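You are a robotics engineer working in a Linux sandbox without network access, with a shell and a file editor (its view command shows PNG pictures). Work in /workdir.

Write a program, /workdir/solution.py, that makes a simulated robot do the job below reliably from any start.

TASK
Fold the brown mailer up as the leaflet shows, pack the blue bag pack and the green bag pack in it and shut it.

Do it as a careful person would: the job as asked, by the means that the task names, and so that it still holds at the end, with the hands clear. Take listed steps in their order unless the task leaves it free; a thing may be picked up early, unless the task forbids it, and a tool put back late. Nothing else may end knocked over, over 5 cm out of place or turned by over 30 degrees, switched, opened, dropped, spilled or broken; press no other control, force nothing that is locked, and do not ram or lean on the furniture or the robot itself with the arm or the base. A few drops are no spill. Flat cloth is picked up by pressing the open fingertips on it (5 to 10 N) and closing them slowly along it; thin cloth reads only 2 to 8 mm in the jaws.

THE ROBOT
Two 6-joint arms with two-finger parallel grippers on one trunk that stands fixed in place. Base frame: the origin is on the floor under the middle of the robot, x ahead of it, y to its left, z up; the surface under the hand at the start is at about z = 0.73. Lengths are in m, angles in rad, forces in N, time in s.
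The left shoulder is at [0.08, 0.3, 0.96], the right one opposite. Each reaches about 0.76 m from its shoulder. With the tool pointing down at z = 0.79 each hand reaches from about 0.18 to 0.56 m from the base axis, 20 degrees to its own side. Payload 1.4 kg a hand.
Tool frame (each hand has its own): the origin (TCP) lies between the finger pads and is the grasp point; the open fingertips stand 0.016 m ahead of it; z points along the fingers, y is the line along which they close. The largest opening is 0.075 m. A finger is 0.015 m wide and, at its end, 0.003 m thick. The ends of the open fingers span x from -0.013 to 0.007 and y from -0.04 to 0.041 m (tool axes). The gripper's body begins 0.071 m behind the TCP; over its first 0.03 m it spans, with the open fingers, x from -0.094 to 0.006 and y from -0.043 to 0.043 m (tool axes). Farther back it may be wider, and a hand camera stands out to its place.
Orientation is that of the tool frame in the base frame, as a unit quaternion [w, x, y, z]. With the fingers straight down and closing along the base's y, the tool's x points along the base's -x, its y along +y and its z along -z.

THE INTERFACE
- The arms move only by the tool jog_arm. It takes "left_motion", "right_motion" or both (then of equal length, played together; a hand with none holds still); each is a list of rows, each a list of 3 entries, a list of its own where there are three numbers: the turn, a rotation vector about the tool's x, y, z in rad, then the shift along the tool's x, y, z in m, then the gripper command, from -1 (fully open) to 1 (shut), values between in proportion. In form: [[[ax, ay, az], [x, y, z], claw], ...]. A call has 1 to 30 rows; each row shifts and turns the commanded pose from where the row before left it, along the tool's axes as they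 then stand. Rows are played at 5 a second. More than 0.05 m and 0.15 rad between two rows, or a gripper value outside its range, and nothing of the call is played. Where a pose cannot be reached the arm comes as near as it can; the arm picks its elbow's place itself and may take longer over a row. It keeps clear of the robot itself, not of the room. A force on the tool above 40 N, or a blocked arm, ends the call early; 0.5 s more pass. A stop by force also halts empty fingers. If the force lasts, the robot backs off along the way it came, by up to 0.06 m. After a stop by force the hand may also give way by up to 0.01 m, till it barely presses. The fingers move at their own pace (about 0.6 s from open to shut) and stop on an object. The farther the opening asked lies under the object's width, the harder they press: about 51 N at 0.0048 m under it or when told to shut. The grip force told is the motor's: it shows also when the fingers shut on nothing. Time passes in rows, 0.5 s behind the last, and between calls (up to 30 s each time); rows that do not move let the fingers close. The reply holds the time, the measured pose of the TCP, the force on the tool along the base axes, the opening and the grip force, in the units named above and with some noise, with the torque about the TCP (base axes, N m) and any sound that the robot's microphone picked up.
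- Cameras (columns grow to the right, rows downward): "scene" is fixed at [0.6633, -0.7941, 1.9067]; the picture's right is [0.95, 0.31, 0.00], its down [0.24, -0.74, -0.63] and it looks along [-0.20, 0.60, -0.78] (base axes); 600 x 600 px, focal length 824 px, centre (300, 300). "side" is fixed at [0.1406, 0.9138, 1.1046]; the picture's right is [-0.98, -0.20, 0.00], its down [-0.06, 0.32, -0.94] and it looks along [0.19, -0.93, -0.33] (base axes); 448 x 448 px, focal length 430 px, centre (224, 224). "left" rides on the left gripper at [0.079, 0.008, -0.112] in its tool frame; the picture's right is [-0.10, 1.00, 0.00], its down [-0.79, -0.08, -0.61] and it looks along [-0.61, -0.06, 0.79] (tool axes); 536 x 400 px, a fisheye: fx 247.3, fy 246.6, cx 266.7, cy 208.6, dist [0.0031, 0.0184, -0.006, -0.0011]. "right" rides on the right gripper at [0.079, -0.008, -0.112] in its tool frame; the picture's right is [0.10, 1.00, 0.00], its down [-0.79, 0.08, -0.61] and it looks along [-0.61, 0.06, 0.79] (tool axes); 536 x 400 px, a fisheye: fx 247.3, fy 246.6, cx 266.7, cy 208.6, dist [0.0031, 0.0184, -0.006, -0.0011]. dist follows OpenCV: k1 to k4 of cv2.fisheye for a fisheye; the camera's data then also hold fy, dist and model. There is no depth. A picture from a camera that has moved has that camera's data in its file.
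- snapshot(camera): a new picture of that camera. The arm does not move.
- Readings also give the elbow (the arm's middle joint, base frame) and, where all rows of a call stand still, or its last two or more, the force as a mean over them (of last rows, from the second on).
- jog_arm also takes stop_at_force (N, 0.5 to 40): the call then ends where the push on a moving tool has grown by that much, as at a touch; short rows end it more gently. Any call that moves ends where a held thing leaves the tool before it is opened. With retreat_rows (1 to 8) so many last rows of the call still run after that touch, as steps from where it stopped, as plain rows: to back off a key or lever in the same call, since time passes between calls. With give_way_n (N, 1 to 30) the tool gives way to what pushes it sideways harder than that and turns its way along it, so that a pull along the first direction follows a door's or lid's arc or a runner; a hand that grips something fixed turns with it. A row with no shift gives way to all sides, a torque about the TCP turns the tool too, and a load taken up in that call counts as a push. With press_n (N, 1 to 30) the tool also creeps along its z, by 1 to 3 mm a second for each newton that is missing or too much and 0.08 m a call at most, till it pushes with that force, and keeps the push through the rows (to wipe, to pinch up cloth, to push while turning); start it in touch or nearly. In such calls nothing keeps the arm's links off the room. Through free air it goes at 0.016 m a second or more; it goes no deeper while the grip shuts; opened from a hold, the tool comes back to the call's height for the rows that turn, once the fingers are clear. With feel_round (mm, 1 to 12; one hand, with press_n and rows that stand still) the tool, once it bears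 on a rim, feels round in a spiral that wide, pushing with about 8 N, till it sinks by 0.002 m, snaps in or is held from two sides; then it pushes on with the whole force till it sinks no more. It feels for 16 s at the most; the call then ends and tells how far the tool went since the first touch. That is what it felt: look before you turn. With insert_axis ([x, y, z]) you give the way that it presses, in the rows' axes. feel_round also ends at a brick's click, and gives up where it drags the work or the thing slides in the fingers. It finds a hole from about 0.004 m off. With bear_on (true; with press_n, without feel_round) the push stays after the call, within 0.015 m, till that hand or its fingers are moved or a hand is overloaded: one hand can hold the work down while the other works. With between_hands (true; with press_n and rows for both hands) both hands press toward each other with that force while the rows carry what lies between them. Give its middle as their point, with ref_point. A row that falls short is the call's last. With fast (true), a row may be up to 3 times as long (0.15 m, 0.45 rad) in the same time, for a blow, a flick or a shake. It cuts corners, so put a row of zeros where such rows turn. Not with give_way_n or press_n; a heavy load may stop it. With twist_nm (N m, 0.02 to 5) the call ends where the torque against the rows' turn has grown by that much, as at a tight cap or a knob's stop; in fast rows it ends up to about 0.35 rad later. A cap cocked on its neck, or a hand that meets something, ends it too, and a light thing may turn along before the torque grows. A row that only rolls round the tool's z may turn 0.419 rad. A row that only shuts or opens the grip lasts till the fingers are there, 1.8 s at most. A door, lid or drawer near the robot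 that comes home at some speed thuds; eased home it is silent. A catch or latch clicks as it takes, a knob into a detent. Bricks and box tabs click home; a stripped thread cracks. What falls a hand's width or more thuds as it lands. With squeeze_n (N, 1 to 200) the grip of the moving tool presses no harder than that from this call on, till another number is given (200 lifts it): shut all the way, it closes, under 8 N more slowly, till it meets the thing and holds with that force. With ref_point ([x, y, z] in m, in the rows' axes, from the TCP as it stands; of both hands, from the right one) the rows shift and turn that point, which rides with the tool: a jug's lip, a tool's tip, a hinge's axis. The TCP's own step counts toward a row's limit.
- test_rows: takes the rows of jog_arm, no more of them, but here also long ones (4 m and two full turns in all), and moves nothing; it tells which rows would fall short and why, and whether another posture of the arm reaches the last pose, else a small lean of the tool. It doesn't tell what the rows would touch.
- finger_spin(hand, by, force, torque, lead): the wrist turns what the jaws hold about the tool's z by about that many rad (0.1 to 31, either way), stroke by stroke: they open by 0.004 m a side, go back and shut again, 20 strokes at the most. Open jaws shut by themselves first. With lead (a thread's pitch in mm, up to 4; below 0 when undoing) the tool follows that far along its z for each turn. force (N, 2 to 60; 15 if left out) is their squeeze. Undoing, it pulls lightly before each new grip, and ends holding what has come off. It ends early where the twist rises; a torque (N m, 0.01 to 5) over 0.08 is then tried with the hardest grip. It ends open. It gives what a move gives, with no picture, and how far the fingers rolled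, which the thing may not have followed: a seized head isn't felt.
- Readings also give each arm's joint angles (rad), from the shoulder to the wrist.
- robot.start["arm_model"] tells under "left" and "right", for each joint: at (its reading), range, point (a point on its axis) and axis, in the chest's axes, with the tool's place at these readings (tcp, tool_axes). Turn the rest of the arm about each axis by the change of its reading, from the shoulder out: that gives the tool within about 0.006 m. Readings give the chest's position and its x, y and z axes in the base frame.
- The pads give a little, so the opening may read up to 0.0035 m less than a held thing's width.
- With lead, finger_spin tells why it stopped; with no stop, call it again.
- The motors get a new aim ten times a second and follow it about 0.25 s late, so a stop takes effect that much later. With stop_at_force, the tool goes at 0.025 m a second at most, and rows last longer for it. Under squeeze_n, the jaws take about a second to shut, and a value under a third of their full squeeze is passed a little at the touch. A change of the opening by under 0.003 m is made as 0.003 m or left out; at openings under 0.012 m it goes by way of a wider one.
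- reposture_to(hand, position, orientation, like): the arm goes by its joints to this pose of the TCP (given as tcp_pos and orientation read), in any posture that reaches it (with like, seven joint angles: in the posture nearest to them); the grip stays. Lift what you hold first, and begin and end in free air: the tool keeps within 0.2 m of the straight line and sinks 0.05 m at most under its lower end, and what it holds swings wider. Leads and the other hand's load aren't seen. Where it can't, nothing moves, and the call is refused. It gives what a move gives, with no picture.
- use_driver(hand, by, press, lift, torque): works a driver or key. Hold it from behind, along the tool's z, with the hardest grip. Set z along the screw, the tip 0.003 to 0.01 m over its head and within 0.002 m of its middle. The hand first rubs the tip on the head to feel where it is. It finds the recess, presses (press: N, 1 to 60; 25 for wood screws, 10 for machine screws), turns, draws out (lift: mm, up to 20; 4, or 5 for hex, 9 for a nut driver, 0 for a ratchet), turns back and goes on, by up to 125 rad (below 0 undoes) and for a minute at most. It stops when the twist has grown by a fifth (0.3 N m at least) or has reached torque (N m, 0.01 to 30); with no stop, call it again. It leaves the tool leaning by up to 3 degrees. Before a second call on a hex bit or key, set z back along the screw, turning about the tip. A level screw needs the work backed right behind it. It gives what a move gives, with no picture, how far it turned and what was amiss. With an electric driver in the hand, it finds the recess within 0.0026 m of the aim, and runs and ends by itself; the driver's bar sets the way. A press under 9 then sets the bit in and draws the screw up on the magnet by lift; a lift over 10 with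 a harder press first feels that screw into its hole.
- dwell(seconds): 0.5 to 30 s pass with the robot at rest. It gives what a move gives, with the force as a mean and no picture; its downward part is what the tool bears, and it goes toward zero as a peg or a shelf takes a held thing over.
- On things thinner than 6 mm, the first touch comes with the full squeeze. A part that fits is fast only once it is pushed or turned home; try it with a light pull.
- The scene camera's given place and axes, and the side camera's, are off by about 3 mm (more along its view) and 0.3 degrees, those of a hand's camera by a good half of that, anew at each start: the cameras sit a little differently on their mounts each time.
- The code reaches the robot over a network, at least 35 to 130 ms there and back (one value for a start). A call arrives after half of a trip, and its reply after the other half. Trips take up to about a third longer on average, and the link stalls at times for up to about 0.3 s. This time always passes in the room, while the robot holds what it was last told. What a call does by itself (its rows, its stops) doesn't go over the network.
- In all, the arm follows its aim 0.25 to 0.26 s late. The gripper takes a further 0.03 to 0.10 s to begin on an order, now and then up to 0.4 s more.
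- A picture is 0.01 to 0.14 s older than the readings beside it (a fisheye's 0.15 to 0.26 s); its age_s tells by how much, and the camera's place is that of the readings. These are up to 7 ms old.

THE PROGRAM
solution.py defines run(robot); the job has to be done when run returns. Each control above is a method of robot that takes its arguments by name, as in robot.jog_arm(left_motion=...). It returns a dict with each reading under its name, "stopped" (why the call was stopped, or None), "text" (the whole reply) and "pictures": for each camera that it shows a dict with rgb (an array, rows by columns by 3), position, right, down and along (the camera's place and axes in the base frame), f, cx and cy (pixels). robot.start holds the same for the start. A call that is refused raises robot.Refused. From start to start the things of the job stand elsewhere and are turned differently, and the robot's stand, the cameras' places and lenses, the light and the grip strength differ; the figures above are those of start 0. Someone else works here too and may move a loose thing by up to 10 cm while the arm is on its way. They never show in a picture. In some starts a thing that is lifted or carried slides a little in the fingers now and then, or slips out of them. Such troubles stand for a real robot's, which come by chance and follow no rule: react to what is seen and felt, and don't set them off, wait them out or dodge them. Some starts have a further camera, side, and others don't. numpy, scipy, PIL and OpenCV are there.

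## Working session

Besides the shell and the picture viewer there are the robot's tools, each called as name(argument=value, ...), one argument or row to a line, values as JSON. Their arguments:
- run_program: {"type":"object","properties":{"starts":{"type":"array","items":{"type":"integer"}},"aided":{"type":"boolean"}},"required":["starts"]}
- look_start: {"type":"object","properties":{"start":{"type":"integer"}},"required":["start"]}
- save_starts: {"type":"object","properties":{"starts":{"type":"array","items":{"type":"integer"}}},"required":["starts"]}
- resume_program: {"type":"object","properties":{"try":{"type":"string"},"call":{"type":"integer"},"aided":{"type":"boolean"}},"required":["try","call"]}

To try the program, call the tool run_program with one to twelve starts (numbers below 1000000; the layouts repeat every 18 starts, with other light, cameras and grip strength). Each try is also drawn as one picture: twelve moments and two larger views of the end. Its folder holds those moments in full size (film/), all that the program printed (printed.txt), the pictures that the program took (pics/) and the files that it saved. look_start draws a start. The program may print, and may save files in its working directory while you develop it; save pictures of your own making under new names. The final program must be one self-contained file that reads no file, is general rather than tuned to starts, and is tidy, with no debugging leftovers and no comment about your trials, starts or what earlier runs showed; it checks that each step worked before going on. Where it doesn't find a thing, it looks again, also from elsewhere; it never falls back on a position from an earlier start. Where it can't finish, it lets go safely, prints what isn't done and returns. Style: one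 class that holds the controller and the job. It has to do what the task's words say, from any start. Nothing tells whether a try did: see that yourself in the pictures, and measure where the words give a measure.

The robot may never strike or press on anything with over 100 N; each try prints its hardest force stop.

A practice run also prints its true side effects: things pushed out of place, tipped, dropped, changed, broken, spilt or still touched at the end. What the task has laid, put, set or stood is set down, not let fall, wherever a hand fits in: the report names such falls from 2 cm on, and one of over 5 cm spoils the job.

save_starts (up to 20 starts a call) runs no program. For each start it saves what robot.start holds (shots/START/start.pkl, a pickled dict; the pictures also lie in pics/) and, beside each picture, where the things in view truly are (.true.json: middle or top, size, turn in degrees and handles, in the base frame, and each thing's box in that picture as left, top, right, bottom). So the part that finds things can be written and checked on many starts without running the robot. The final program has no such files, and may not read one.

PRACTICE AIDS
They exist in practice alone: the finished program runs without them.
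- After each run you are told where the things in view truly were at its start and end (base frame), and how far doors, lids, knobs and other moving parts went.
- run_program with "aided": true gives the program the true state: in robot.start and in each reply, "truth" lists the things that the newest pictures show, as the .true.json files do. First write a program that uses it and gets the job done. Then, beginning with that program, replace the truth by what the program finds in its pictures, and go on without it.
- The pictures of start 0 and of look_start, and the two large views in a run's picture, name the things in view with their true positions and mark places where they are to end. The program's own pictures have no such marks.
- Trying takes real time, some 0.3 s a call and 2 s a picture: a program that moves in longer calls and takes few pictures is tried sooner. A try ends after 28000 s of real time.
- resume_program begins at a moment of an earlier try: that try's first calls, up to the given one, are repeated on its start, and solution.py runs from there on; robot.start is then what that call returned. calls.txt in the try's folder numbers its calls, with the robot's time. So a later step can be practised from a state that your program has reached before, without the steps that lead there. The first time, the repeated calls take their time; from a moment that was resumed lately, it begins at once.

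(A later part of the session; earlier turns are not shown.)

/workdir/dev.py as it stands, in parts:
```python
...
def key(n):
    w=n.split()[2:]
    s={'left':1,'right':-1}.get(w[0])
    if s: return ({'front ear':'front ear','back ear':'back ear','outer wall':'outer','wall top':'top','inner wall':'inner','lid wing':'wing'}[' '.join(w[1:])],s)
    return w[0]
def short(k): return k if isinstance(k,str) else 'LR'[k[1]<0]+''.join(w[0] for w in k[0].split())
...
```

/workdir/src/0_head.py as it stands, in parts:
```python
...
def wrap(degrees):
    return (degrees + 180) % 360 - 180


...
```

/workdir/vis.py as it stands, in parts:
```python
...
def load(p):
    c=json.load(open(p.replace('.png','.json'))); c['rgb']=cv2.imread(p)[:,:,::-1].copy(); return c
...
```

```bash
cd /workdir; cat src/6_sides.py src/7_lid.py src/9_tail.py; cat solution.py
```

```text
    # ----------------------------------------------------------- ears and side walls

    def front_grip(self, hand, tip=0, press=14, rows=4):
        """The leg that holds the front wall upright, the mailer tipped toward that hand's side."""
        self.mirror = hand
        turn, pivot = rot([-tip * DEG, 0, 0]), np.array([0, 93, 0])
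        return self.leg(pivot + turn @ ((-54, 48, 33.5) - pivot), turn @ attitude(-90, 0, -30), 0,
                        push=(0, 0, -press), at=(-54, 93 if tip else 35, 0), rows=rows)

    def hold_front(self, hand):
        """Have a hand grip the upright front wall and press the mailer on the table, square to the robot."""
        if self.holder != hand:
            if self.place[2] * hand < -20:
                self.hold_front(-hand)
            self.release_front()
            self.mirror = hand
            self.go({hand: dict(self.on_wall(-80, 130, 140, 88, 25, 44), swing=True)})
            self.take_front_wall(hand, 48, 30)
            self.holder = hand
        self.mirror = hand
        self.carry(hand, 48, 32, 90, 30, (430, 0, 0), lift=2)
        self.go({hand: self.front_grip(hand)})

    def release_front(self):
        hand, self.holder = self.holder, None
        if hand:
            self.mirror = hand
            self.go({hand: [self.on_wall(-54, 48, 32, 88, 30, rows=3), self.on_wall(-54, 48, 32, 88, 30, 30, rows=4),
                            self.on_wall(-54, 70, 100, 88, 30, 30)]})
            around = [self.free((275, hand * y, 170), (-hand * 90,)) for y in (-40, 120)]
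            self.go({hand: (around if self.place[2] * hand > 30 else [self.on_wall(-80, 130, 140, 88, 25, None)]) + [self.aside(hand)]})

    def turn_mailer(self, hand, y=40, turn=50):
        """Turn the box so that its lid stands along that hand's arm, out of the way of the wrist."""
        self.hold_front(hand)
        self.carry(hand, 48, 32, 90, 30, (440, hand * y, hand * turn), lift=2)
        self.release_front()

    def fold_ear(self, hand, end):
        """Sweep an ear (end -1 front, +1 back) far inward with the shut fingertips."""
        self.mirror = hand

        def sweep(angle, clear=4, radius=31, height=18, force=0, **more):
            a = angle * DEG
            along, outward = np.array([-end * np.sin(a), np.cos(a), 0]), np.array([end * np.cos(a), np.sin(a), 0])
            point = np.array([end * 55, 90, height]) + radius * along + clear * outward
            roll = np.interp(angle, (30, 130), (0, -30)) if end > 0 else 0
            return self.leg(point, (86, roll, 24), 0, push=-force * outward, **more)

        self.go({hand: [dict(sweep(0, 26, 80, 90), swing=True), sweep(0, 26, 45, 30), sweep(0, 20)]})
        self.view()
        self.go({hand: [sweep(angle, force=1.2) for angle in np.linspace(10, 142 + 6 * end, 11)]}, rest=2)
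        self.view({('back ear' if end > 0 else 'front ear', hand): 150})
        self.trace('ear', hand)
        self.wait(25)
        self.go({hand: [sweep(120), sweep(90), sweep(90, 50, height=40), sweep(90, 90, height=90)]})
        self.snap('scene')
        self.trace('set', hand)

    def stand_back_wall(self, hand):
        """Nudge the back wall upright from behind, reaching in under the lid's wing."""
        self.mirror = hand

        def finger(x, out=0, **more):
            return self.leg((x, 74 + out, 36 + out / 2), (0, -62, -15), 0, **more)

        self.go({hand: [dict(finger(70, 110), swing=True), finger(88, 40), finger(88), finger(57, pace=6)]}, rest=2)
        self.view()
        self.snap('scene')
        self.trace('nudged', hand)
        self.go({hand: [finger(75), finger(65, 110)]})

    def roll_side(self, hand):
        """Lift a side flap by its edge, stand it up, roll it over the ears and squeeze it home."""
        self.mirror = hand

        def finger(y, z, roll, pitch, width, force=(0, 0), **more):
            return self.leg((-10, y, z), (0, roll, pitch), width, fingertip(-1, width), push=(0, *force), **more)

        def lift(angle, force=1.0, **more):
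            c, s = np.cos(angle * DEG), np.sin(angle * DEG)
            return finger(93 + 100 * c, 100 * s, np.interp(angle, (45, 90), (-45, -10)), np.interp(angle, (10, 60), (0, -36)),
                          np.interp(angle, (60, 90), (0, 20)), (-force * s, force * c), **more)

        def over(angle, radius=40, **more):
            c, s = np.cos(angle * DEG), np.sin(angle * DEG)
            y = 89 - radius * s + 2 * c
            width = np.clip(np.interp(angle, (90, 135), (108, 97)) - y, 12, 62)
            return finger(y, 60 + radius * c + 2 * s, np.interp(angle, (90, 160), (-10, 0)), -36, width, (-2.5 * c, -2.5 * s), **more)

        tipped, level = [self.front_grip(-hand, 0, 2), self.front_grip(-hand, 9, 2)], self.front_grip(-hand)
        self.mirror = hand
        self.go({-hand: tipped, hand: [dict(finger(260, 70, -45, 0, 0), swing=True), finger(245, 12, -45, 0, 0)]})
        self.snap(NAME[hand])
        self.trace('tipped', hand)
        self.go({hand: lift(6, 0, pace=10)})
        self.go({-hand: level, hand: lift(14, rows=4)})
        self.snap(NAME[hand])
        self.trace('under', hand)
        self.go({hand: [lift(angle) for angle in (25, 35, 45, 55)]})
        self.snap(NAME[hand])
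        self.trace('lift', hand)
        self.go({hand: [lift(angle) for angle in (67, 80, 92)] + [over(20)]})
        self.snap(NAME[hand])
        self.trace('up', hand)
        for angles in ((35, 50, 65, 80), (95, 110, 125), (140, 155, 170)):
            self.go({hand: [over(angle, pace=10) for angle in angles]})
            self.snap(NAME[hand])
            self.trace('over', hand)

    def seat_side(self, hand):
        """Squeeze the rolled side flat low down, then stroke it downward till its two tabs click."""
        def jaws(height, width, press=0, **more):
            return self.leg((-10, 96, height), (0, 0, -36), width, fingertip(1, max(width, 10)), (0, 0, -press), **more)

        self.sounds.clear()
        self.go({hand: [jaws(28, 38, rows=4), jaws(16, 38, rows=6), jaws(18, 0, rows=7)]})
        self.trace('squeezed', hand)
        self.go({hand: [jaws(18, 0, rows=2), jaws(10, 0, 16, rows=8), jaws(10, 0, 16, rows=2), jaws(14, 0, rows=4)]}, squeeze_n=8)
        self.go({hand: [jaws(16, 28, rows=4), self.leg((-50, 91, 90), (0, 0, -36), 28), self.aside(hand)]}, squeeze_n=200)
        self.snap('scene')
        self.trace('side', hand)

    # --------------------------------------------------------------- packing and lid

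    def stow_pack(self, name, level):
        """Lay a pack lengthwise in the mailer, on `level` packs that are in it already."""
        hand = self.mirror = LEFT if self.packs[name][1] > 0 else RIGHT
        point, turn = self.grip_pack(name, hand, self.packs[name])

        floor = 9 + 17 * level

        def inside(x, y, z, width=None, **more):
            return self.leg((x, y, z), (-90, 0, turn[2]), width, **more)

        self.go({hand: [self.spot(point + [0, 0, 20], turn), inside(150, 230, 40), inside(-8, 210, 80), inside(-8, 0, 80)]}, rest=2)
        self.snap(NAME[hand])
        self.trace('above', hand)
        self.go({hand: [inside(-2, 0, 45, pace=10), inside(-1, 0, floor, pace=8)]}, rest=2)
        self.trace('inside', hand)
        self.go({hand: [inside(-1, 0, floor, 61, rows=4), inside(-2, 0, 50, pace=8), inside(-10, 0, 90)]}, rest=2, squeeze_n=200)
        self.snap(NAME[hand], 'scene')
        self.trace('stowed', hand)
        self.go({hand: [inside(-15, 200, 130), self.aside(hand)]})

    def panel_point(self, name, point, **folds):
        R, t = panel_poses({**self.angle, **folds})[name]
        return R @ point + t

    def crease_tuck(self, hand):
        """Grip the tuck flap from above and bend it forward, leaning on the lid to keep the mailer down."""
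        self.mirror = -hand
        lean = 28

        def jaws(fold, radius=32, width=0, press=0, lid=0, **more):
            point = self.panel_point('tuck', (217.4 + radius, 10 + radius * np.tan(lean * DEG), 0), lid=lid, tuck=fold)
            turn = (-90, fold + lid + self.angle['back'] - 90, -lean)
            return self.leg(point, turn, width, push=(0, 0, -press), at=(20, 15, 0), **more)

        lid = self.angle['lid']
        self.go({hand: [dict(jaws(0, 100, 50, lid=lid), swing=True), jaws(0, 65, 50, lid=lid),
                        jaws(0, 32, 36, lid=lid, pace=8), jaws(0, lid=lid, rows=5)]})
        self.view()
        self.trace('tuck held', hand)
        self.go({hand: [jaws(fold, press=8, lid=-fold / 10) for fold in range(5, 96, 10)]})
        self.view({'tuck': 95, 'lid': -9.5})
        self.snap('scene')
        self.trace('tuck bent', hand)
        self.wait(12)
        self.go({hand: [jaws(80, press=4, lid=-5), jaws(65, press=2), jaws(52), jaws(52, width=30, rows=4),
                        jaws(52, 85, 30), self.aside(hand)]})
        self.snap('scene')
        self.trace('tuck set', hand)

    def fold_wing(self, hand):
        """Sweep a wing forward with one finger, then squeeze it toward the lid with the other behind."""
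        self.mirror = hand

        def finger(y, ahead, width, force=(0, 0), **more):
            point = self.panel_point('lid', (165, y, ahead))
            return self.leg(point, (88, 0, 50), width, fingertip(1, width), push=(*force, 0), **more)

        def sweep(angle, force=0, clear=3, radius=40, **more):
            c, s = np.cos(angle * DEG), np.sin(angle * DEG)
            ahead = radius * s - clear * c
            width = np.clip(ahead + np.interp(angle, (100, 135), (25, 6)), 14, 70) if angle > 90 else 65
            return finger(82 + radius * c + clear * s, ahead, width, (-force * c, -force * s), **more)

        self.go({hand: [dict(finger(190, -25, 65), swing=True), finger(122, -25, 65)]})
        self.go({hand: [sweep(angle, np.interp(angle, (0, 30, 120, 150), (0, 2.5, 2.5, 0)), pace=12) for angle in range(0, 166, 15)] +
                       [finger(45, 5, 0, rows=4)]}, rest=2)
        self.snap(NAME[hand])
        self.trace('flat', hand)
        self.wait(20)
        self.go({hand: [sweep(angle, rows=3) for angle in (160, 150, 135, 120, 105, 90)] +
                       [finger(125, 40, 65, pace=10), finger(170, 40, 65), self.aside(hand)]})
        self.snap('scene')
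        self.trace('wing set', hand)

    def shut_lid(self, hand):
        """Bring the lid down by its tuck flap and push the flap inside, against the other hand."""
        self.mirror = -hand

        def finger(lid, tuck, force=(0, 0), width=50, roll=20, height=0, **more):
            point = self.panel_point('tuck', (217.4 + 36, 0, -2.5), lid=lid, tuck=tuck) + [0, 0, height]
            return self.leg(point, (-90, roll, -35), width, fingertip(-1, width), push=(force[0], 0, -force[1]), **more)

        def stop(gap, force=0, height=36, **more):
            return self.leg((58 + gap, 0, height), (-90, -66, -10), 0, push=(-force, 0, 0), **more)

        def press(lid, force, height=0, **more):
            point = self.panel_point('lid', (195, 0, -2.5), lid=lid) + [0, 0, height]
            return self.leg(point, (-90, 10, -30), 0, push=(0, 0, -force), **more)

        def step(legs, **folds):
            self.go(legs)
            self.view(folds)
            self.snap(NAME[hand])
            self.trace('lid', hand, -hand)

        for level, most in self.VARIANTS:
            lid, tuck = self.angle['lid'], self.angle['tuck']
            step({hand: [dict(finger(lid, tuck, roll=lid / 3, height=35), swing=True), finger(lid, tuck, roll=lid / 3, pace=8)]})
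            step({hand: [finger(a, tuck + min((a - lid) / 2, 15), (0, 1.5), roll=a / 3, pace=10) for a in np.linspace(lid, level, 7)[1:]]}, lid=level, tuck=tuck + 15)
            step({-hand: [dict(stop(60, height=120), swing=True), stop(20), stop(0, pace=6)]}, lid=level, tuck=tuck + 15)
            for t, force in ((80, (2.5, 1.5)), (92, (4, 1.5)), (104, (most - 1.5, 1.5)), (114, (most, 1))):
                step({hand: finger(level, t, force, rows=3), -hand: stop(0, force[0] - 2, rows=3)}, lid=level, tuck=t)
            for a in (55, 62, 69):
                step({hand: finger(a, 114, (most, 2.5), rows=3)}, lid=a, tuck=114)
            step({hand: [finger(69, 108, (0, 1), rows=4), finger(69, 90, height=15, rows=3), finger(69, 90, height=75)],
                  -hand: [stop(0, rows=3), stop(20, rows=3), stop(60, height=120), self.aside(-hand)]}, lid=69, tuck=104)
            self.park(hand)
            self.cheat('scene')
            self.trace('tried')
            if self.angle['tuck'] > 85 or self.DRY:
                break
        else:
            return
        self.mark('caught')
        lid = self.angle['lid']
        step({hand: [dict(press(lid, 0, 50), swing=True), press(lid, 0, pace=8), press(80, 4, pace=6), press(92, 8, pace=6)]}, lid=90, tuck=90)
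        self.wait(20)
        self.snap('scene')
        self.trace('pressed', hand)
        step({hand: [press(90, 0, rows=4), press(90, 0, 60)]}, lid=90, tuck=90)
        self.park(hand)

def run(robot):
    MailerJob(robot).work()
import sys,os; sys.path.insert(0,'/workdir')
from dev import *
def f(d):
    d.HIDE='ear|wall'
    for h in (1,-1):
        d.release_front();d.cheat('scene');d.hold_front(-h);d.cheat('scene');d.fold_wing(h)
    if d.DRY: d.angle.update({('wing',1):103,('wing',-1):103});d.watch=['l','tf','llW','rlW'];print('turn',d.n)
    d.turn_mailer(1,-50,100);d.cheat('scene');d.trace('turned');d.mark('wings')
    d.crease_tuck(-1);d.cheat('scene');d.mark('tuck')
    if d.DRY: d.angle['tuck']=50;print('shut',d.n)
    d.VARIANTS=[(46,7),(42,7.5),(50,6),(44,8.5)];d.shut_lid(-1);d.snap('scene');d.trace('end');d.wait(20);d.snap('scene');d.trace('end')
run=main(f,('047_start16','packed'))
```

```bash
cd /workdir; cat dev.py dry.py off.py show.py build.py t1.py t2.py; nproc; free -g; ls runs | tail -30
```

```text
"""dev harness: truth, marks, logs"""
import numpy as np,pickle,re
from job import *
np.set_printoptions(precision=1,suppress=True,linewidth=200)
def key(n):
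    w=n.split()[2:]
    s={'left':1,'right':-1}.get(w[0])
    if s: return ({'front ear':'front ear','back ear':'back ear','outer wall':'outer','wall top':'top','inner wall':'inner','lid wing':'wing'}[' '.join(w[1:])],s)
    return w[0]
def short(k): return k if isinstance(k,str) else 'LR'[k[1]<0]+''.join(w[0] for w in k[0].split())
class Spy:
    def __init__(s,robot,job): s.r=robot;s.j=job;s.start=robot.start;s.Refused=robot.Refused
    def __getattr__(s,name):
        def f(**k):
            r=getattr(s.r,name)(**k);j=s.j
            j.n+=1;j.note(r)
            e=dict(kind=name,n=j.n,r={a:b for a,b in r.items() if a not in('pictures','truth')},truth=dict(j.truth),target=dict(j.target),error=dict(j.error),place=j.place.copy(),angle=dict(j.angle))
            if name=='snapshot': e.update(c=k['camera'],cam=r['pictures'][k['camera']],r={a:b for a,b in j.reading.items() if a not in('pictures','truth')},kind='snap')
            j.log.append(e)
            if r.get('stopped') or any('out of reach' in a for a in r): print('STOP',j.n,r['stopped'],[(a,r[a]) for a in r if 'out of reach' in a])
            for a in r:
                if 'sound' in a or 'hear' in a: print('SOUND',j.n,a,r[a])
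            return r
        return f
class Dev(MailerJob):
    DRY=False
    def __init__(s,robot,resume=None):
        s.n=0;s.truth={};s.log=[];s.depth=420
        if resume:
            st=pickle.load(open(f'/workdir/runs/{resume[0]}/state_{resume[1]}.pkl','rb'))
            if 'cmd' in st:
                robot.start['arm_model']=st['model'];MailerJob.__init__(s,robot)
                for h,n in NAME.items():
                    s.command[h]=st['cmd'][n];s.width[h]=(1-st['grip'][n])*37.5;s.error[h]=st['par'][n];s.target[h]=st['qc'][n];s.aim[h]=st['aim'][n];s.heading[h]=st['dir'][n];s.sightings[h]=st['obs'][n]
                s.n=st['n'];s.truth=st['truth']
            else: s.__dict__.update(st)
            if not s.DRY and 'left_tcp_pos' in robot.start: s.reading=robot.start
        else: MailerJob.__init__(s,robot)
        s.robot=Spy(robot,s);s.note(robot.start)
    def note(s,r):
        t=r.get('truth')
        if t:
            for x in (t['things'] if isinstance(t,dict) else t): s.truth[x['name']]=dict(x,n=s.n)
    def tplace(s):
        m=s.truth['brown mailer'];return np.array([m['centre'][0]*1000,m['centre'][1]*1000,wrap(m['yaw']+90)])
    def tangles(s): return {key(n):t['now'] for n,t in s.truth.items() if 'now' in t}
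    def cheat(s,*cams):
        for c in cams: s.robot.snapshot(camera=c)
        s.place=s.tplace();s.angle.update(s.tangles())
    def trace(s,tag,*hands):
        o=f'[{s.n}] {tag}'
        for h in hands: o+=f" {NAME[h][0]}{s.where(h)} F{s.frame()[0].T@s.reading[NAME[h]+'_wrist_force']} w{s.read_width(h):.1f}"
        if 'brown mailer' in s.truth:
            m=s.truth['brown mailer'];o+=f" | {s.tplace().round().astype(int)} z{m['centre'][2]*1000-731.5:.0f} t{m['tilt']} "+' '.join(f"{short(key(n))}={t['now']:.0f}"+('' if t['n']==s.n else '?') for n,t in sorted(s.truth.items()) if 'now' in t and abs(t['now'])>1.9 and not re.search(s.HIDE,n))
        s.say(o,tag)
    def view(s,*a,**k): pass
    QUIET=();HIDE='xx'
    def report(s,tag,*a):
        o=f'[{s.n}] {tag} '+' '.join(f'{x:.2f}' if isinstance(x,(float,np.floating)) else str(x) for x in a)
        if tag=='blank' and 'brown mailer' in s.truth: o+=f' err {(a[0]-s.tplace()+180)%360-180}'
        if tag in('pack','near','laid') and a[0]+' bag pack' in s.truth:
            t=s.truth[a[0]+' bag pack'];o+=f" err {(a[1]-[t['centre'][0]*1000,t['centre'][1]*1000,t['yaw']]+90)%180-90}"
        s.say(o,tag)
    def say(s,o,tag=''):
        open('full.txt','a').write(o+'\n')
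        if not(s.QUIET is True or tag in s.QUIET): print(o)
    def snap(s,*cams):
        for c in cams: s.robot.snapshot(camera=c)
    def mark(s,name):
        st={k:v for k,v in s.__dict__.items() if k not in('robot','log')};st['reading']={k:v for k,v in s.reading.items() if k!='pictures'}
        pickle.dump(st,open(f'state_{name}.pkl','wb'));print('MARK',name,s.n)
    def save(s): pickle.dump(dict(log=s.log,links=s.links,truth=s.truth),open('log.pkl','wb'))
    def out_of_reach(s,routes):
        for h,st in routes.items():
            for i,x in enumerate(st):
                if s.slack(h,x[0])<-.05: print('REACH',NAME[h],i,len(st),x[0].round(2));break
        if not s.DRY: raise Trouble('reach')
def main(f,resume=None):
    def run(robot):
        d=Dev(robot,resume)
        try: f(d)
        except Trouble as e: print('TROUBLE',e);d.trace('end',1,-1)
        finally: d.save()
    return run
"""dry run of solution.py: reach and clearances. dry.py [-v] [view indices]"""
import sys,build,types,pickle,cv2
import dev
from dev import *
from model import hand as handcloud,_cyl,draw,cKDTree
import model
OLD={'front':'fw','back':'bw','lid':'l','tuck':'tf'}
def oldang(a): return {(OLD.get(k) or (k if isinstance(k,str) else 'lr'[k[1]<0]+{'front ear':'fe','back ear':'be','outer':'ow','top':'wt','inner':'iw','wing':'lW'}[k[0]])):v for k,v in a.items()}
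def armcloud(s,h,q):
    p,R,P,A=s.chain(s.links[h],q);P=P*1000;c=p*1000+R@[-44,0,-167];o=P[4]-c;o/=np.linalg.norm(o)
    return np.vstack([_cyl(c+o*25,c+o*95,33,10),_cyl(P[3]-A[3]*38,P[3]+A[3]*38,33,10),_cyl(P[3],c+o*45,25,10),_cyl(P[2]+(P[3]-P[2])*.2,P[3],32,12),_cyl(P[1],P[2],35,14)])/1000
def cloud(s,h,nominal=False):
    q=(s.target if nominal else s.aim)[h];p0,R0=s.chain(s.links[h],q)[:2];p,R=(p0,R0) if nominal else s.true_pose(h,q)
    return np.vstack([handcloud(NAME[h],s.width[h])@R.T+p,(armcloud(s,h,q)-p0)@R0@R.T+p])
NF=2*len(model.FING);LOG=[];W={}
lead0=Dev.lead
def lead(s,h,*a):
    o=lead0(s,h,*a);W['i']=W.get('i',0)+1
    def low(k,v): W[k]=min(W.get(k,(9e9,)),v)
    lo,hi=s.links[h]['range'].T;m=np.minimum(s.aim[h]-lo,hi-s.aim[h]);low('lim',(round(m.min(),2),NAME[h][0],int(m.argmin())+1,W['i']))
    for nom in(False,True):
        a,b=cloud(s,h,nom),cloud(s,-h,nom);low('hands',(round(min(cKDTree(a).query(b[::2],distance_upper_bound=0.08)[0].min(),.08)*1000),W['i']))
        P=a[:-550];low('slab',(round(1000*np.linalg.norm(np.c_[P[:,0]-.166,np.abs(P[:,2]-.82)-.035,np.abs(P[:,1])-.43].clip(0),axis=1).min()),W['i']))
        if not nom: low('body',(round(a[NF:,2].min()*1000-730),W['i']));low('tips',(round(a[:NF,2].min()*1000-730),W['i']));low('far',(-round(a[a[:,2]<.95,0].max(initial=0)*1000),))
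    if getattr(s,'watch',None):
        m,s.mirror=s.mirror,1;R,t=s.frame();s.mirror=m;c=(cloud(s,h)-t)@R*1000;c=c[np.abs(c).max(1)<300]
        if len(c):
            g=model.gap(np.c_[-c[:,1],c[:,0],c[:,2]-1.5],oldang(s.angle));n=min(s.watch,key=g.get);low('card',(round(g[n]),n,NAME[h][0],W['i']))
    return o
def send(s,rows,options):
    s.n+=1
    for h in rows:
        q=np.zeros(7);q[JOINTS]=s.aim[h];s.reading[NAME[h]+'_joint angles']=q;s.reading[NAME[h]+'_grip_width']=max(s.width[h],2.5)/1000
    if W and ('-v' in sys.argv or W['hands'][0]<25 or W['lim'][0]<.2 or W['slab'][0]<25 or W['body'][0]<10 or W['tips'][0]<2 or W.get('card',(99,))[0]<10): print(f'  call {s.n} ({W.pop("i")}):',*[f'{k} {" ".join(map(str,v))};' for k,v in W.items()])
    W.clear()
def view(s,ang={},title='',tilt=0,**k):
    m,s.mirror=s.mirror,1;R,t=s.frame();s.mirror=m;ang=oldang({**s.angle,**ang});C=[(cloud(s,h)-t)@R*1000 for h in(1,-1)]
    if tilt: C=[(c-[-54,0,0])@rot([0,-tilt*DEG,0])+[-54,0,0] for c in C]
    for h,c in zip('lr',C):
        g=model.gap(np.c_[-c[:,1],c[:,0],c[:,2]-1.5],ang);g={n:round(float(v),1) for n,v in g.items() if v<10}
        if g: print('  view',len(LOG),title,h,g)
    LOG.append(draw(ang,C,title=title,**k))
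Dev.say=lambda *a:None;Dev.lead=lead;Dev.send=send;Dev.view=view;Dev.DRY=True
Dev.trace=lambda s,t,*a:'-v' in sys.argv and print(s.n,t);Dev.mark=Dev.save=Dev.snap=lambda s,*a:None;Dev.cheat=lambda s,*a:None
Dev.wait=lambda s,t:setattr(s,'n',s.n+1)
carry0=Dev.carry
def carry(s,*a,**k):
    w,s.watch=getattr(s,'watch',None),None;carry0(s,*a,**k);s.watch=w
Dev.carry=carry
class Rb:
    start=dict(pickle.load(open('shots/14/start.pkl','rb')));start.pop('truth',None);Refused=Exception
def probe(action,place,watch,angle={},state=('042_start16','rolled')):
    """worst values over an action"""
    d=Dev(Rb,state);d.place=np.array(place,float);d.depth=place[0]+25;d.watch=None
    d.angle.update({('outer',1):90,('top',1):80,('inner',1):100,('outer',-1):90,('top',-1):80,('inner',-1):100,'back':88,'lid':0,**angle})
    d.view=lambda a={},**k:None;d.out_of_reach=lambda r:None
    def snd(rows,options):
        for h in rows:
            q=np.zeros(7);q[JOINTS]=d.aim[h];d.reading[NAME[h]+'_joint angles']=q;d.reading[NAME[h]+'_grip_width']=max(d.width[h],2.5)/1000
    d.send=snd;d.park(1,-1);W.clear();d.watch=watch;action(d)
    return ' '.join(f'{k} {" ".join(map(str,v))};' for k,v in W.items() if k in('lim','slab','card','far'))
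if __name__=='__main__':
    import solution
    solution.run(Rb)
    if LOG:
        a=[int(x) for x in sys.argv[1:] if x.isdigit()] or range(min(3,len(LOG)))
        cv2.imwrite('v/a.png',np.vstack([LOG[i] for i in a]))
"""offline: rebuild views from a run's log"""
import build,pickle,glob,sys,time
from dev import *
from mont import mont
class Rb: start=dict(pickle.load(open('/workdir/shots/14/start.pkl','rb')));Refused=Exception
def load(run):
    D=pickle.load(open(glob.glob(f'/workdir/runs/{run}*/log.pkl')[0],'rb'));d=MailerJob(Rb);d.links=D['links'];d.trace=d.report=lambda *a:None
    return d,{e['n']:e for e in D['log']}
def view(d,e,error=None):
    d.reading=e['r'];d.target=dict(e['target']);d.error=dict(error or e['error']);d.place=e['place'].copy();d.angle=dict(e['angle'])
    class R:
        def snapshot(camera): return {'pictures':{camera:e['cam']}}
    d.robot=R;return d.picture(e['c'])
def tplace(e):
    m=e['truth']['brown mailer'];return np.array([m['centre'][0]*1000,m['centre'][1]*1000,wrap(m['yaw']+90)])
def tangles(e): return {key(n):t['now'] for n,t in e['truth'].items() if 'now' in t}
def overlay(d,v,place=None,angle=None,col=(0,255,255)):
    im=v.lens['rgb'][:,:,::-1].copy();P=project(v,d.rims(d.place if place is None else place,angle or d.angle)[0])
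    for p in P:
        if np.isfinite(p).all() and np.abs(p).max()<2000: cv2.circle(im,(int(p[0]*8+.5),int(p[1]*8+.5)),5,col,-1,cv2.LINE_AA,3)
    return im
import sys,glob,pickle,cv2,os
from mont import *
# show.py cams [run] [from] [to] [cols] [scale]
run=sys.argv[2] if len(sys.argv)>2 and sys.argv[2]!='-' else sorted(glob.glob('runs/*'))[-1][5:]
a=int(sys.argv[3]) if len(sys.argv)>3 else 0;b=int(sys.argv[4]) if len(sys.argv)>4 else 10**6
cols=int(sys.argv[5]) if len(sys.argv)>5 else 4;sc=float(sys.argv[6]) if len(sys.argv)>6 else 0.75
from vis import project
D=pickle.load(open(f'runs/{run}/log.pkl','rb'));ims=[]
for e in D['log']:
    if e['kind']=='snap' and e['c'] in sys.argv[1].split(',') and a<=e['n']<=b:
        im=e['cam']['rgb'][:,:,::-1].copy()
        if e['c'] in('scene','side'):
            c=np.array(e['truth']['brown mailer']['centre'] if e.get('truth') else e['centre'])+[0,0,0.05];u=project(e['cam'],c);k=e['cam']['f']/np.linalg.norm(c-e['cam']['position'])
            z=536/(0.46*k);im=cv2.warpAffine(im,np.array([[z,0,268-z*u[0]],[0,z,200-z*u[1]]]),(536,400),flags=cv2.INTER_CUBIC)
        cv2.putText(im,str(e['n']),(5,25),0,0.9,(0,0,255),2);ims.append(cv2.resize(im,None,fx=sc,fy=sc,interpolation=cv2.INTER_AREA))
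cv2.imwrite('v/a.png',mont(ims,cols));print(len(ims))
import glob
open('/workdir/job.py','w').write(''.join(open(f).read() for f in sorted(glob.glob('/workdir/src/*.py'))))
from off import *
rng=np.random.default_rng(0)
for run in sys.argv[1:]:
    d,L=load(run)
    for n,e in L.items():
        if e['kind']=='snap' and e['c']=='scene' and 'brown mailer' in e['truth']:
            v=view(d,e);T=tangles(e);tp=tplace(e);d.angle.update(T)
            loose=[k for k in('front','back','lid','tuck') if abs(d.angle[k])>10 or k=='lid' and d.angle['back']>10]
            for k in loose: d.angle[k]+=rng.normal()*3
            t0=time.time();p,a,sh,c=d.fit_place([v],tp+rng.normal(size=3)*[6,6,3],(10,7,5,3,2,2),loose)
            t1=time.time();d.place=tp+[60,-70,20];q=d.search_near([v])-tp
            print(run,n,f"t{e['truth']['brown mailer']['tilt']}",(p-tp),f'{sh:.2f}',c,' '.join(f'{k}{T.get(k,0):.0f}{a[k]-T.get(k,0):+.0f}' for k in loose),q,f'{t1-t0:.1f} {time.time()-t1:.1f}')
from dry import *
def stow(d):
    def g(n,h,p):
        w,d.watch=d.watch,None;d.go({h:d.free((*p[:2],5),(0,0,-20),45)});d.watch=w;W.clear();return np.r_[p[:2],0],(0,0,-20)
    d.grip_pack=g;d.stow_pack('blue',0)
def other(d):
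    d.mirror=-1;d.turned=d.place.copy();d.take_front_wall(-1,48,30);d.release_front(-1,-1)
def own(d):
    d.mirror=1;d.turned=d.place.copy();d.take_front_wall(1,48,30);d.release_front(1,1)
for x,y,psi in eval(sys.argv[1]):
    print(x,y,psi)
    print('   stow',probe(stow,(x,y,psi),['tf','llW','rlW']))
    print('   othr',probe(other,(x,y,psi),['l','tf','llW','rlW']))
    print('   own ',probe(own,(x,y,psi),['l','tf','llW','rlW']))
    print('   tuck',probe(lambda d:d.crease_tuck(1),(x,y,psi),['llW','rlW','fw'],{('wing',1):95,('wing',-1):95}))
    print('   shut',probe(lambda d:d.shut_lid(1),(x,y,psi),['lwt'],{'tuck':50}))
2
               total        used        free      shared  buff/cache   available
Mem:               3           0           3           0           0           3
Swap:              0           0           0
030_start14
031_start14
032_start14
033_start14
034_start14
035_start14
036_start14
037_start14
038_start14
039_start0
039_start16
039_start7
040_start1
040_start16
040_start7
040_start9
041_start16
042_start16
043_start16
044_start16
045_start16
046_start16
047_start16
048_start16
049_start16
050_start16
051_start16
052_start16
053_start16
054_start16
```

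```bash
cd /workdir; for r in 040_start1 041_start16 042_start16 047_start16 054_start16; do echo == $r; cut -c1-230 runs/$r/printed.txt | sed -E 's/ F\[[^]]*\]//g' | grep -v -E "camera|blank|pack|near|laid" | awk 'NR%2==0' | head -24; done
```

```text
== 040_start1
MARK started 95
MARK back 122
== 041_start16
MARK back 128
REACH right 12 24 [0.1 1.4 0.2 1.6 1.2 1.4]
== 042_start16
MARK stood 168
== 047_start16
SOUND 213 heard click, click
MARK wings 313
MARK lowered 330
TROUBLE stopped in row 6 (left hand): the held thing left the tool; the commanded pose is now the measured one
== 054_start16
MARK tuck 315
```

```bash
cd /workdir; cat runs/047_start16/solution.py; cat runs/042_start16/solution.py; cat runs/040_start1/solution.py; ls runs/054_start16; du -sh runs; df -h . | tail -1
```

```text
import sys,os; sys.path.insert(0,'/workdir')
from dev import *
def f(d):
    d.mirror=-1;d.holder=1
    d.seat_side(-1);d.release_front();d.cheat('scene')
    d.hold_front(-1);d.cheat('scene')
    if d.DRY: d.angle.update({('outer',-1):90,('top',-1):80,('inner',-1):100,'back':88})
    d.roll_side(1);d.seat_side(1);d.release_front();d.cheat('scene');d.mark('box')
    if d.DRY:
        d.angle.update({('outer',1):90,('top',1):80,('inner',1):100});d.watch=['tf','llW','rlW'];print('packs')
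        def g(n,h,p): d.go({h:d.free((*p[:2],5),(0,0,-20),55)});return np.r_[p[:2],0],(0,0,-20)
        d.grip_pack=g
    d.turn_mailer(1);d.cheat('scene');d.stow_pack('blue',0);d.cheat('scene')
    d.hold_front(1);d.release_front();d.cheat('scene')
    d.turn_mailer(-1);d.cheat('scene');d.stow_pack('green',1);d.cheat('scene');d.mark('packed')
    if d.DRY: print('wings');d.watch=['tf']
    for h in (1,-1):
        d.release_front();d.cheat('scene');d.hold_front(-h);d.cheat('scene');d.fold_wing(h)
        if d.DRY: d.angle['wing',h]=95;d.watch=['tf','llW']
    d.turn_mailer(1);d.cheat('scene');d.mark('wings')
    if d.DRY: print('tuck');d.watch=['lwt','rwt','fw','bw','llW','rlW']
    d.crease_tuck(1);d.cheat('scene');d.mark('tuck')
    if d.DRY: d.angle['tuck']=50;print('lid');d.watch=['lwt','rwt','fw']
    d.shut_lid(1)
run=main(f,('042_start16','rolled'))
import sys,os; sys.path.insert(0,'/workdir')
from dev import *
def f(d):
    d.watch=['l','tf','llW','rlW','bw']
    d.hold_front(-1);d.cheat('scene')
    d.fold_ear(1,-1);d.fold_ear(1,1);d.park(1);d.release_front(-1);d.cheat('scene')
    d.hold_front(1);d.cheat('scene')
    d.fold_ear(-1,-1);d.fold_ear(-1,1);d.mark('ears')
    d.stand_back_wall(-1);d.cheat('scene');d.trace('stood');d.mark('stood')
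    d.roll_side(-1)
run=main(f,('041_start16','walls'))
import sys,os; sys.path.insert(0,'/workdir')
from dev import *
def f(d):
    d.QUIET=True
    d.prepare();d.mark('ready')
    d.start_front_wall();d.snap('scene');d.trace('set');d.mark('started')
    d.angle['front']=d.tangles()['front']
    d.start_back_wall()
    d.angle.update(d.tangles())
    d.raise_back_wall();d.snap('scene');d.trace('set')
run=main(f)
calls.txt
film
film.png
full.txt
log.pkl
pics
printed.txt
solution.py
state_caught.pkl
state_tuck.pkl
state_wings.pkl
826M	runs
/dev/vda        252G  2.3G   79G   3% /
```

```bash
cd /workdir; cat > lg2.py <<'E'
import sys,pickle,glob
from dev import *
for run in sys.argv[1:]:
    D=pickle.load(open(glob.glob(f'runs/{run}*/log.pkl')[0],'rb'));last=None
    for e in D['log']:
        if e['kind']=='snap' and e['c']=='scene' and 'brown mailer' in e['truth']:
            m=e['truth']['brown mailer'];A={key(n):t['now'] for n,t in e['truth'].items() if 'now' in t}
            s=' '.join(f'{short(k)}{v:.0f}' for k,v in A.items() if abs(v)>2 and (last is None or abs(last.get(k,0)-v)>1.5));last=A
            if s: print(run[:3],e['n'],f"{m['centre'][0]*1000:.0f} {m['centre'][1]*1000:.0f} {wrap(m['yaw']+90):.0f} t{m['tilt']}",s)
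E
python lg2.py 040_start1/ 040_start7 041_start16 042_start16 047_start16 054_start16 2>&1 | head -70
```

```text
Traceback (most recent call last):
  File "/workdir/lg2.py", line 4, in <module>
    D=pickle.load(open(glob.glob(f'runs/{run}*/log.pkl')[0],'rb'));last=None
                       ~~~~~~~~~~~~~~~~~~~~~~~~~~~~~~~~~^^^
IndexError: list index out of range
```

```bash
cd /workdir; sed -i "s#glob.glob(f'runs/{run}\*/log.pkl')\[0\]#f'runs/{run}/log.pkl'#" lg2.py; python lg2.py 040_start1 041_start16 042_start16 047_start16 054_start16 2>&1 | grep -v "^040 [0-9][0-9] " | head -70
```

```text
040 106 390 74 -101 t1 back42
040 111 392 89 -39 t1 front79
040 117 398 133 -3 t4 Rbe-4 front81 back66
040 120 379 126 2 t0 back135
040 124 393 -5 -1 t0 back80
041 112 467 -70 105 t1 front49 back40
041 117 462 -98 43 t0 Lfe-9 front87 Rfe-9
041 122 468 -137 7 t1 Lbe-6 Lw-4 back72
041 126 469 -138 4 t11 Lfe-17 Lo11 Lbe-14 front104 back144 Rbe-17
041 130 475 -3 4 t0 Lfe-9 front87 back90 Rbe-6
041 134 470 0 6 t0 front90 back83
041 138 470 0 6 t0 Lfe153
041 140 470 0 6 t0 Lfe92
041 144 470 0 6 t0 Lbe138 back77
041 146 470 0 6 t0 Lbe82
041 154 471 0 7 t0 front88
041 158 471 0 7 t0 Rfe156
041 160 471 0 7 t0 Rfe94
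042 135 436 5 2 t0 Lfe-9 front89 back80 Rbe-6 Rfe-9
042 140 436 5 2 t0 Lfe90
042 145 436 5 2 t0 Lbe85 back77
042 159 444 0 0 t0 Rfe88
042 164 443 0 0 t0 Rbe90
042 166 443 1 0 t3 front92 back92 Rw-4
042 168 444 1 0 t0 front89 back85
042 187 444 2 0 t0 back83 Ro90 Ri39 Rt85
047 187 443 2 0 t0 Lfe89 Lbe85 front90 back88 Rbe90 Ro90 Ri99 Rt80 Rfe90
047 215 425 16 3 t0 Li98 Lt81 Lo90 Lbe90
047 287 427 3 1 t0 Lw157
047 290 425 4 1 t0 Lw76
047 308 425 -2 0 t0 Rw159
047 316 446 36 46 t5 tuck88 lid5 Rw77
047 320 449 38 48 t0 tuck51
047 324 449 38 48 t0 tuck54 lid2
047 327 449 38 48 t0 tuck66 back91 lid20
047 330 443 32 49 t0 tuck62 lid14
054 269 439 -32 -47 t0 Li98 Lfe90 Lt81 Lo90 Lbe90 front90 back89 Rbe90 Ro90 Ri99 Rt80 Rfe90
054 282 428 3 1 t0 Lw104
054 298 428 0 0 t0 Rw104
054 310 444 -51 100 t10 tuck91 lid6
054 314 448 -45 100 t0 tuck54
054 339 451 -41 102 t0 tuck100 lid74
054 344 450 -43 102 t0 tuck88 lid92
```

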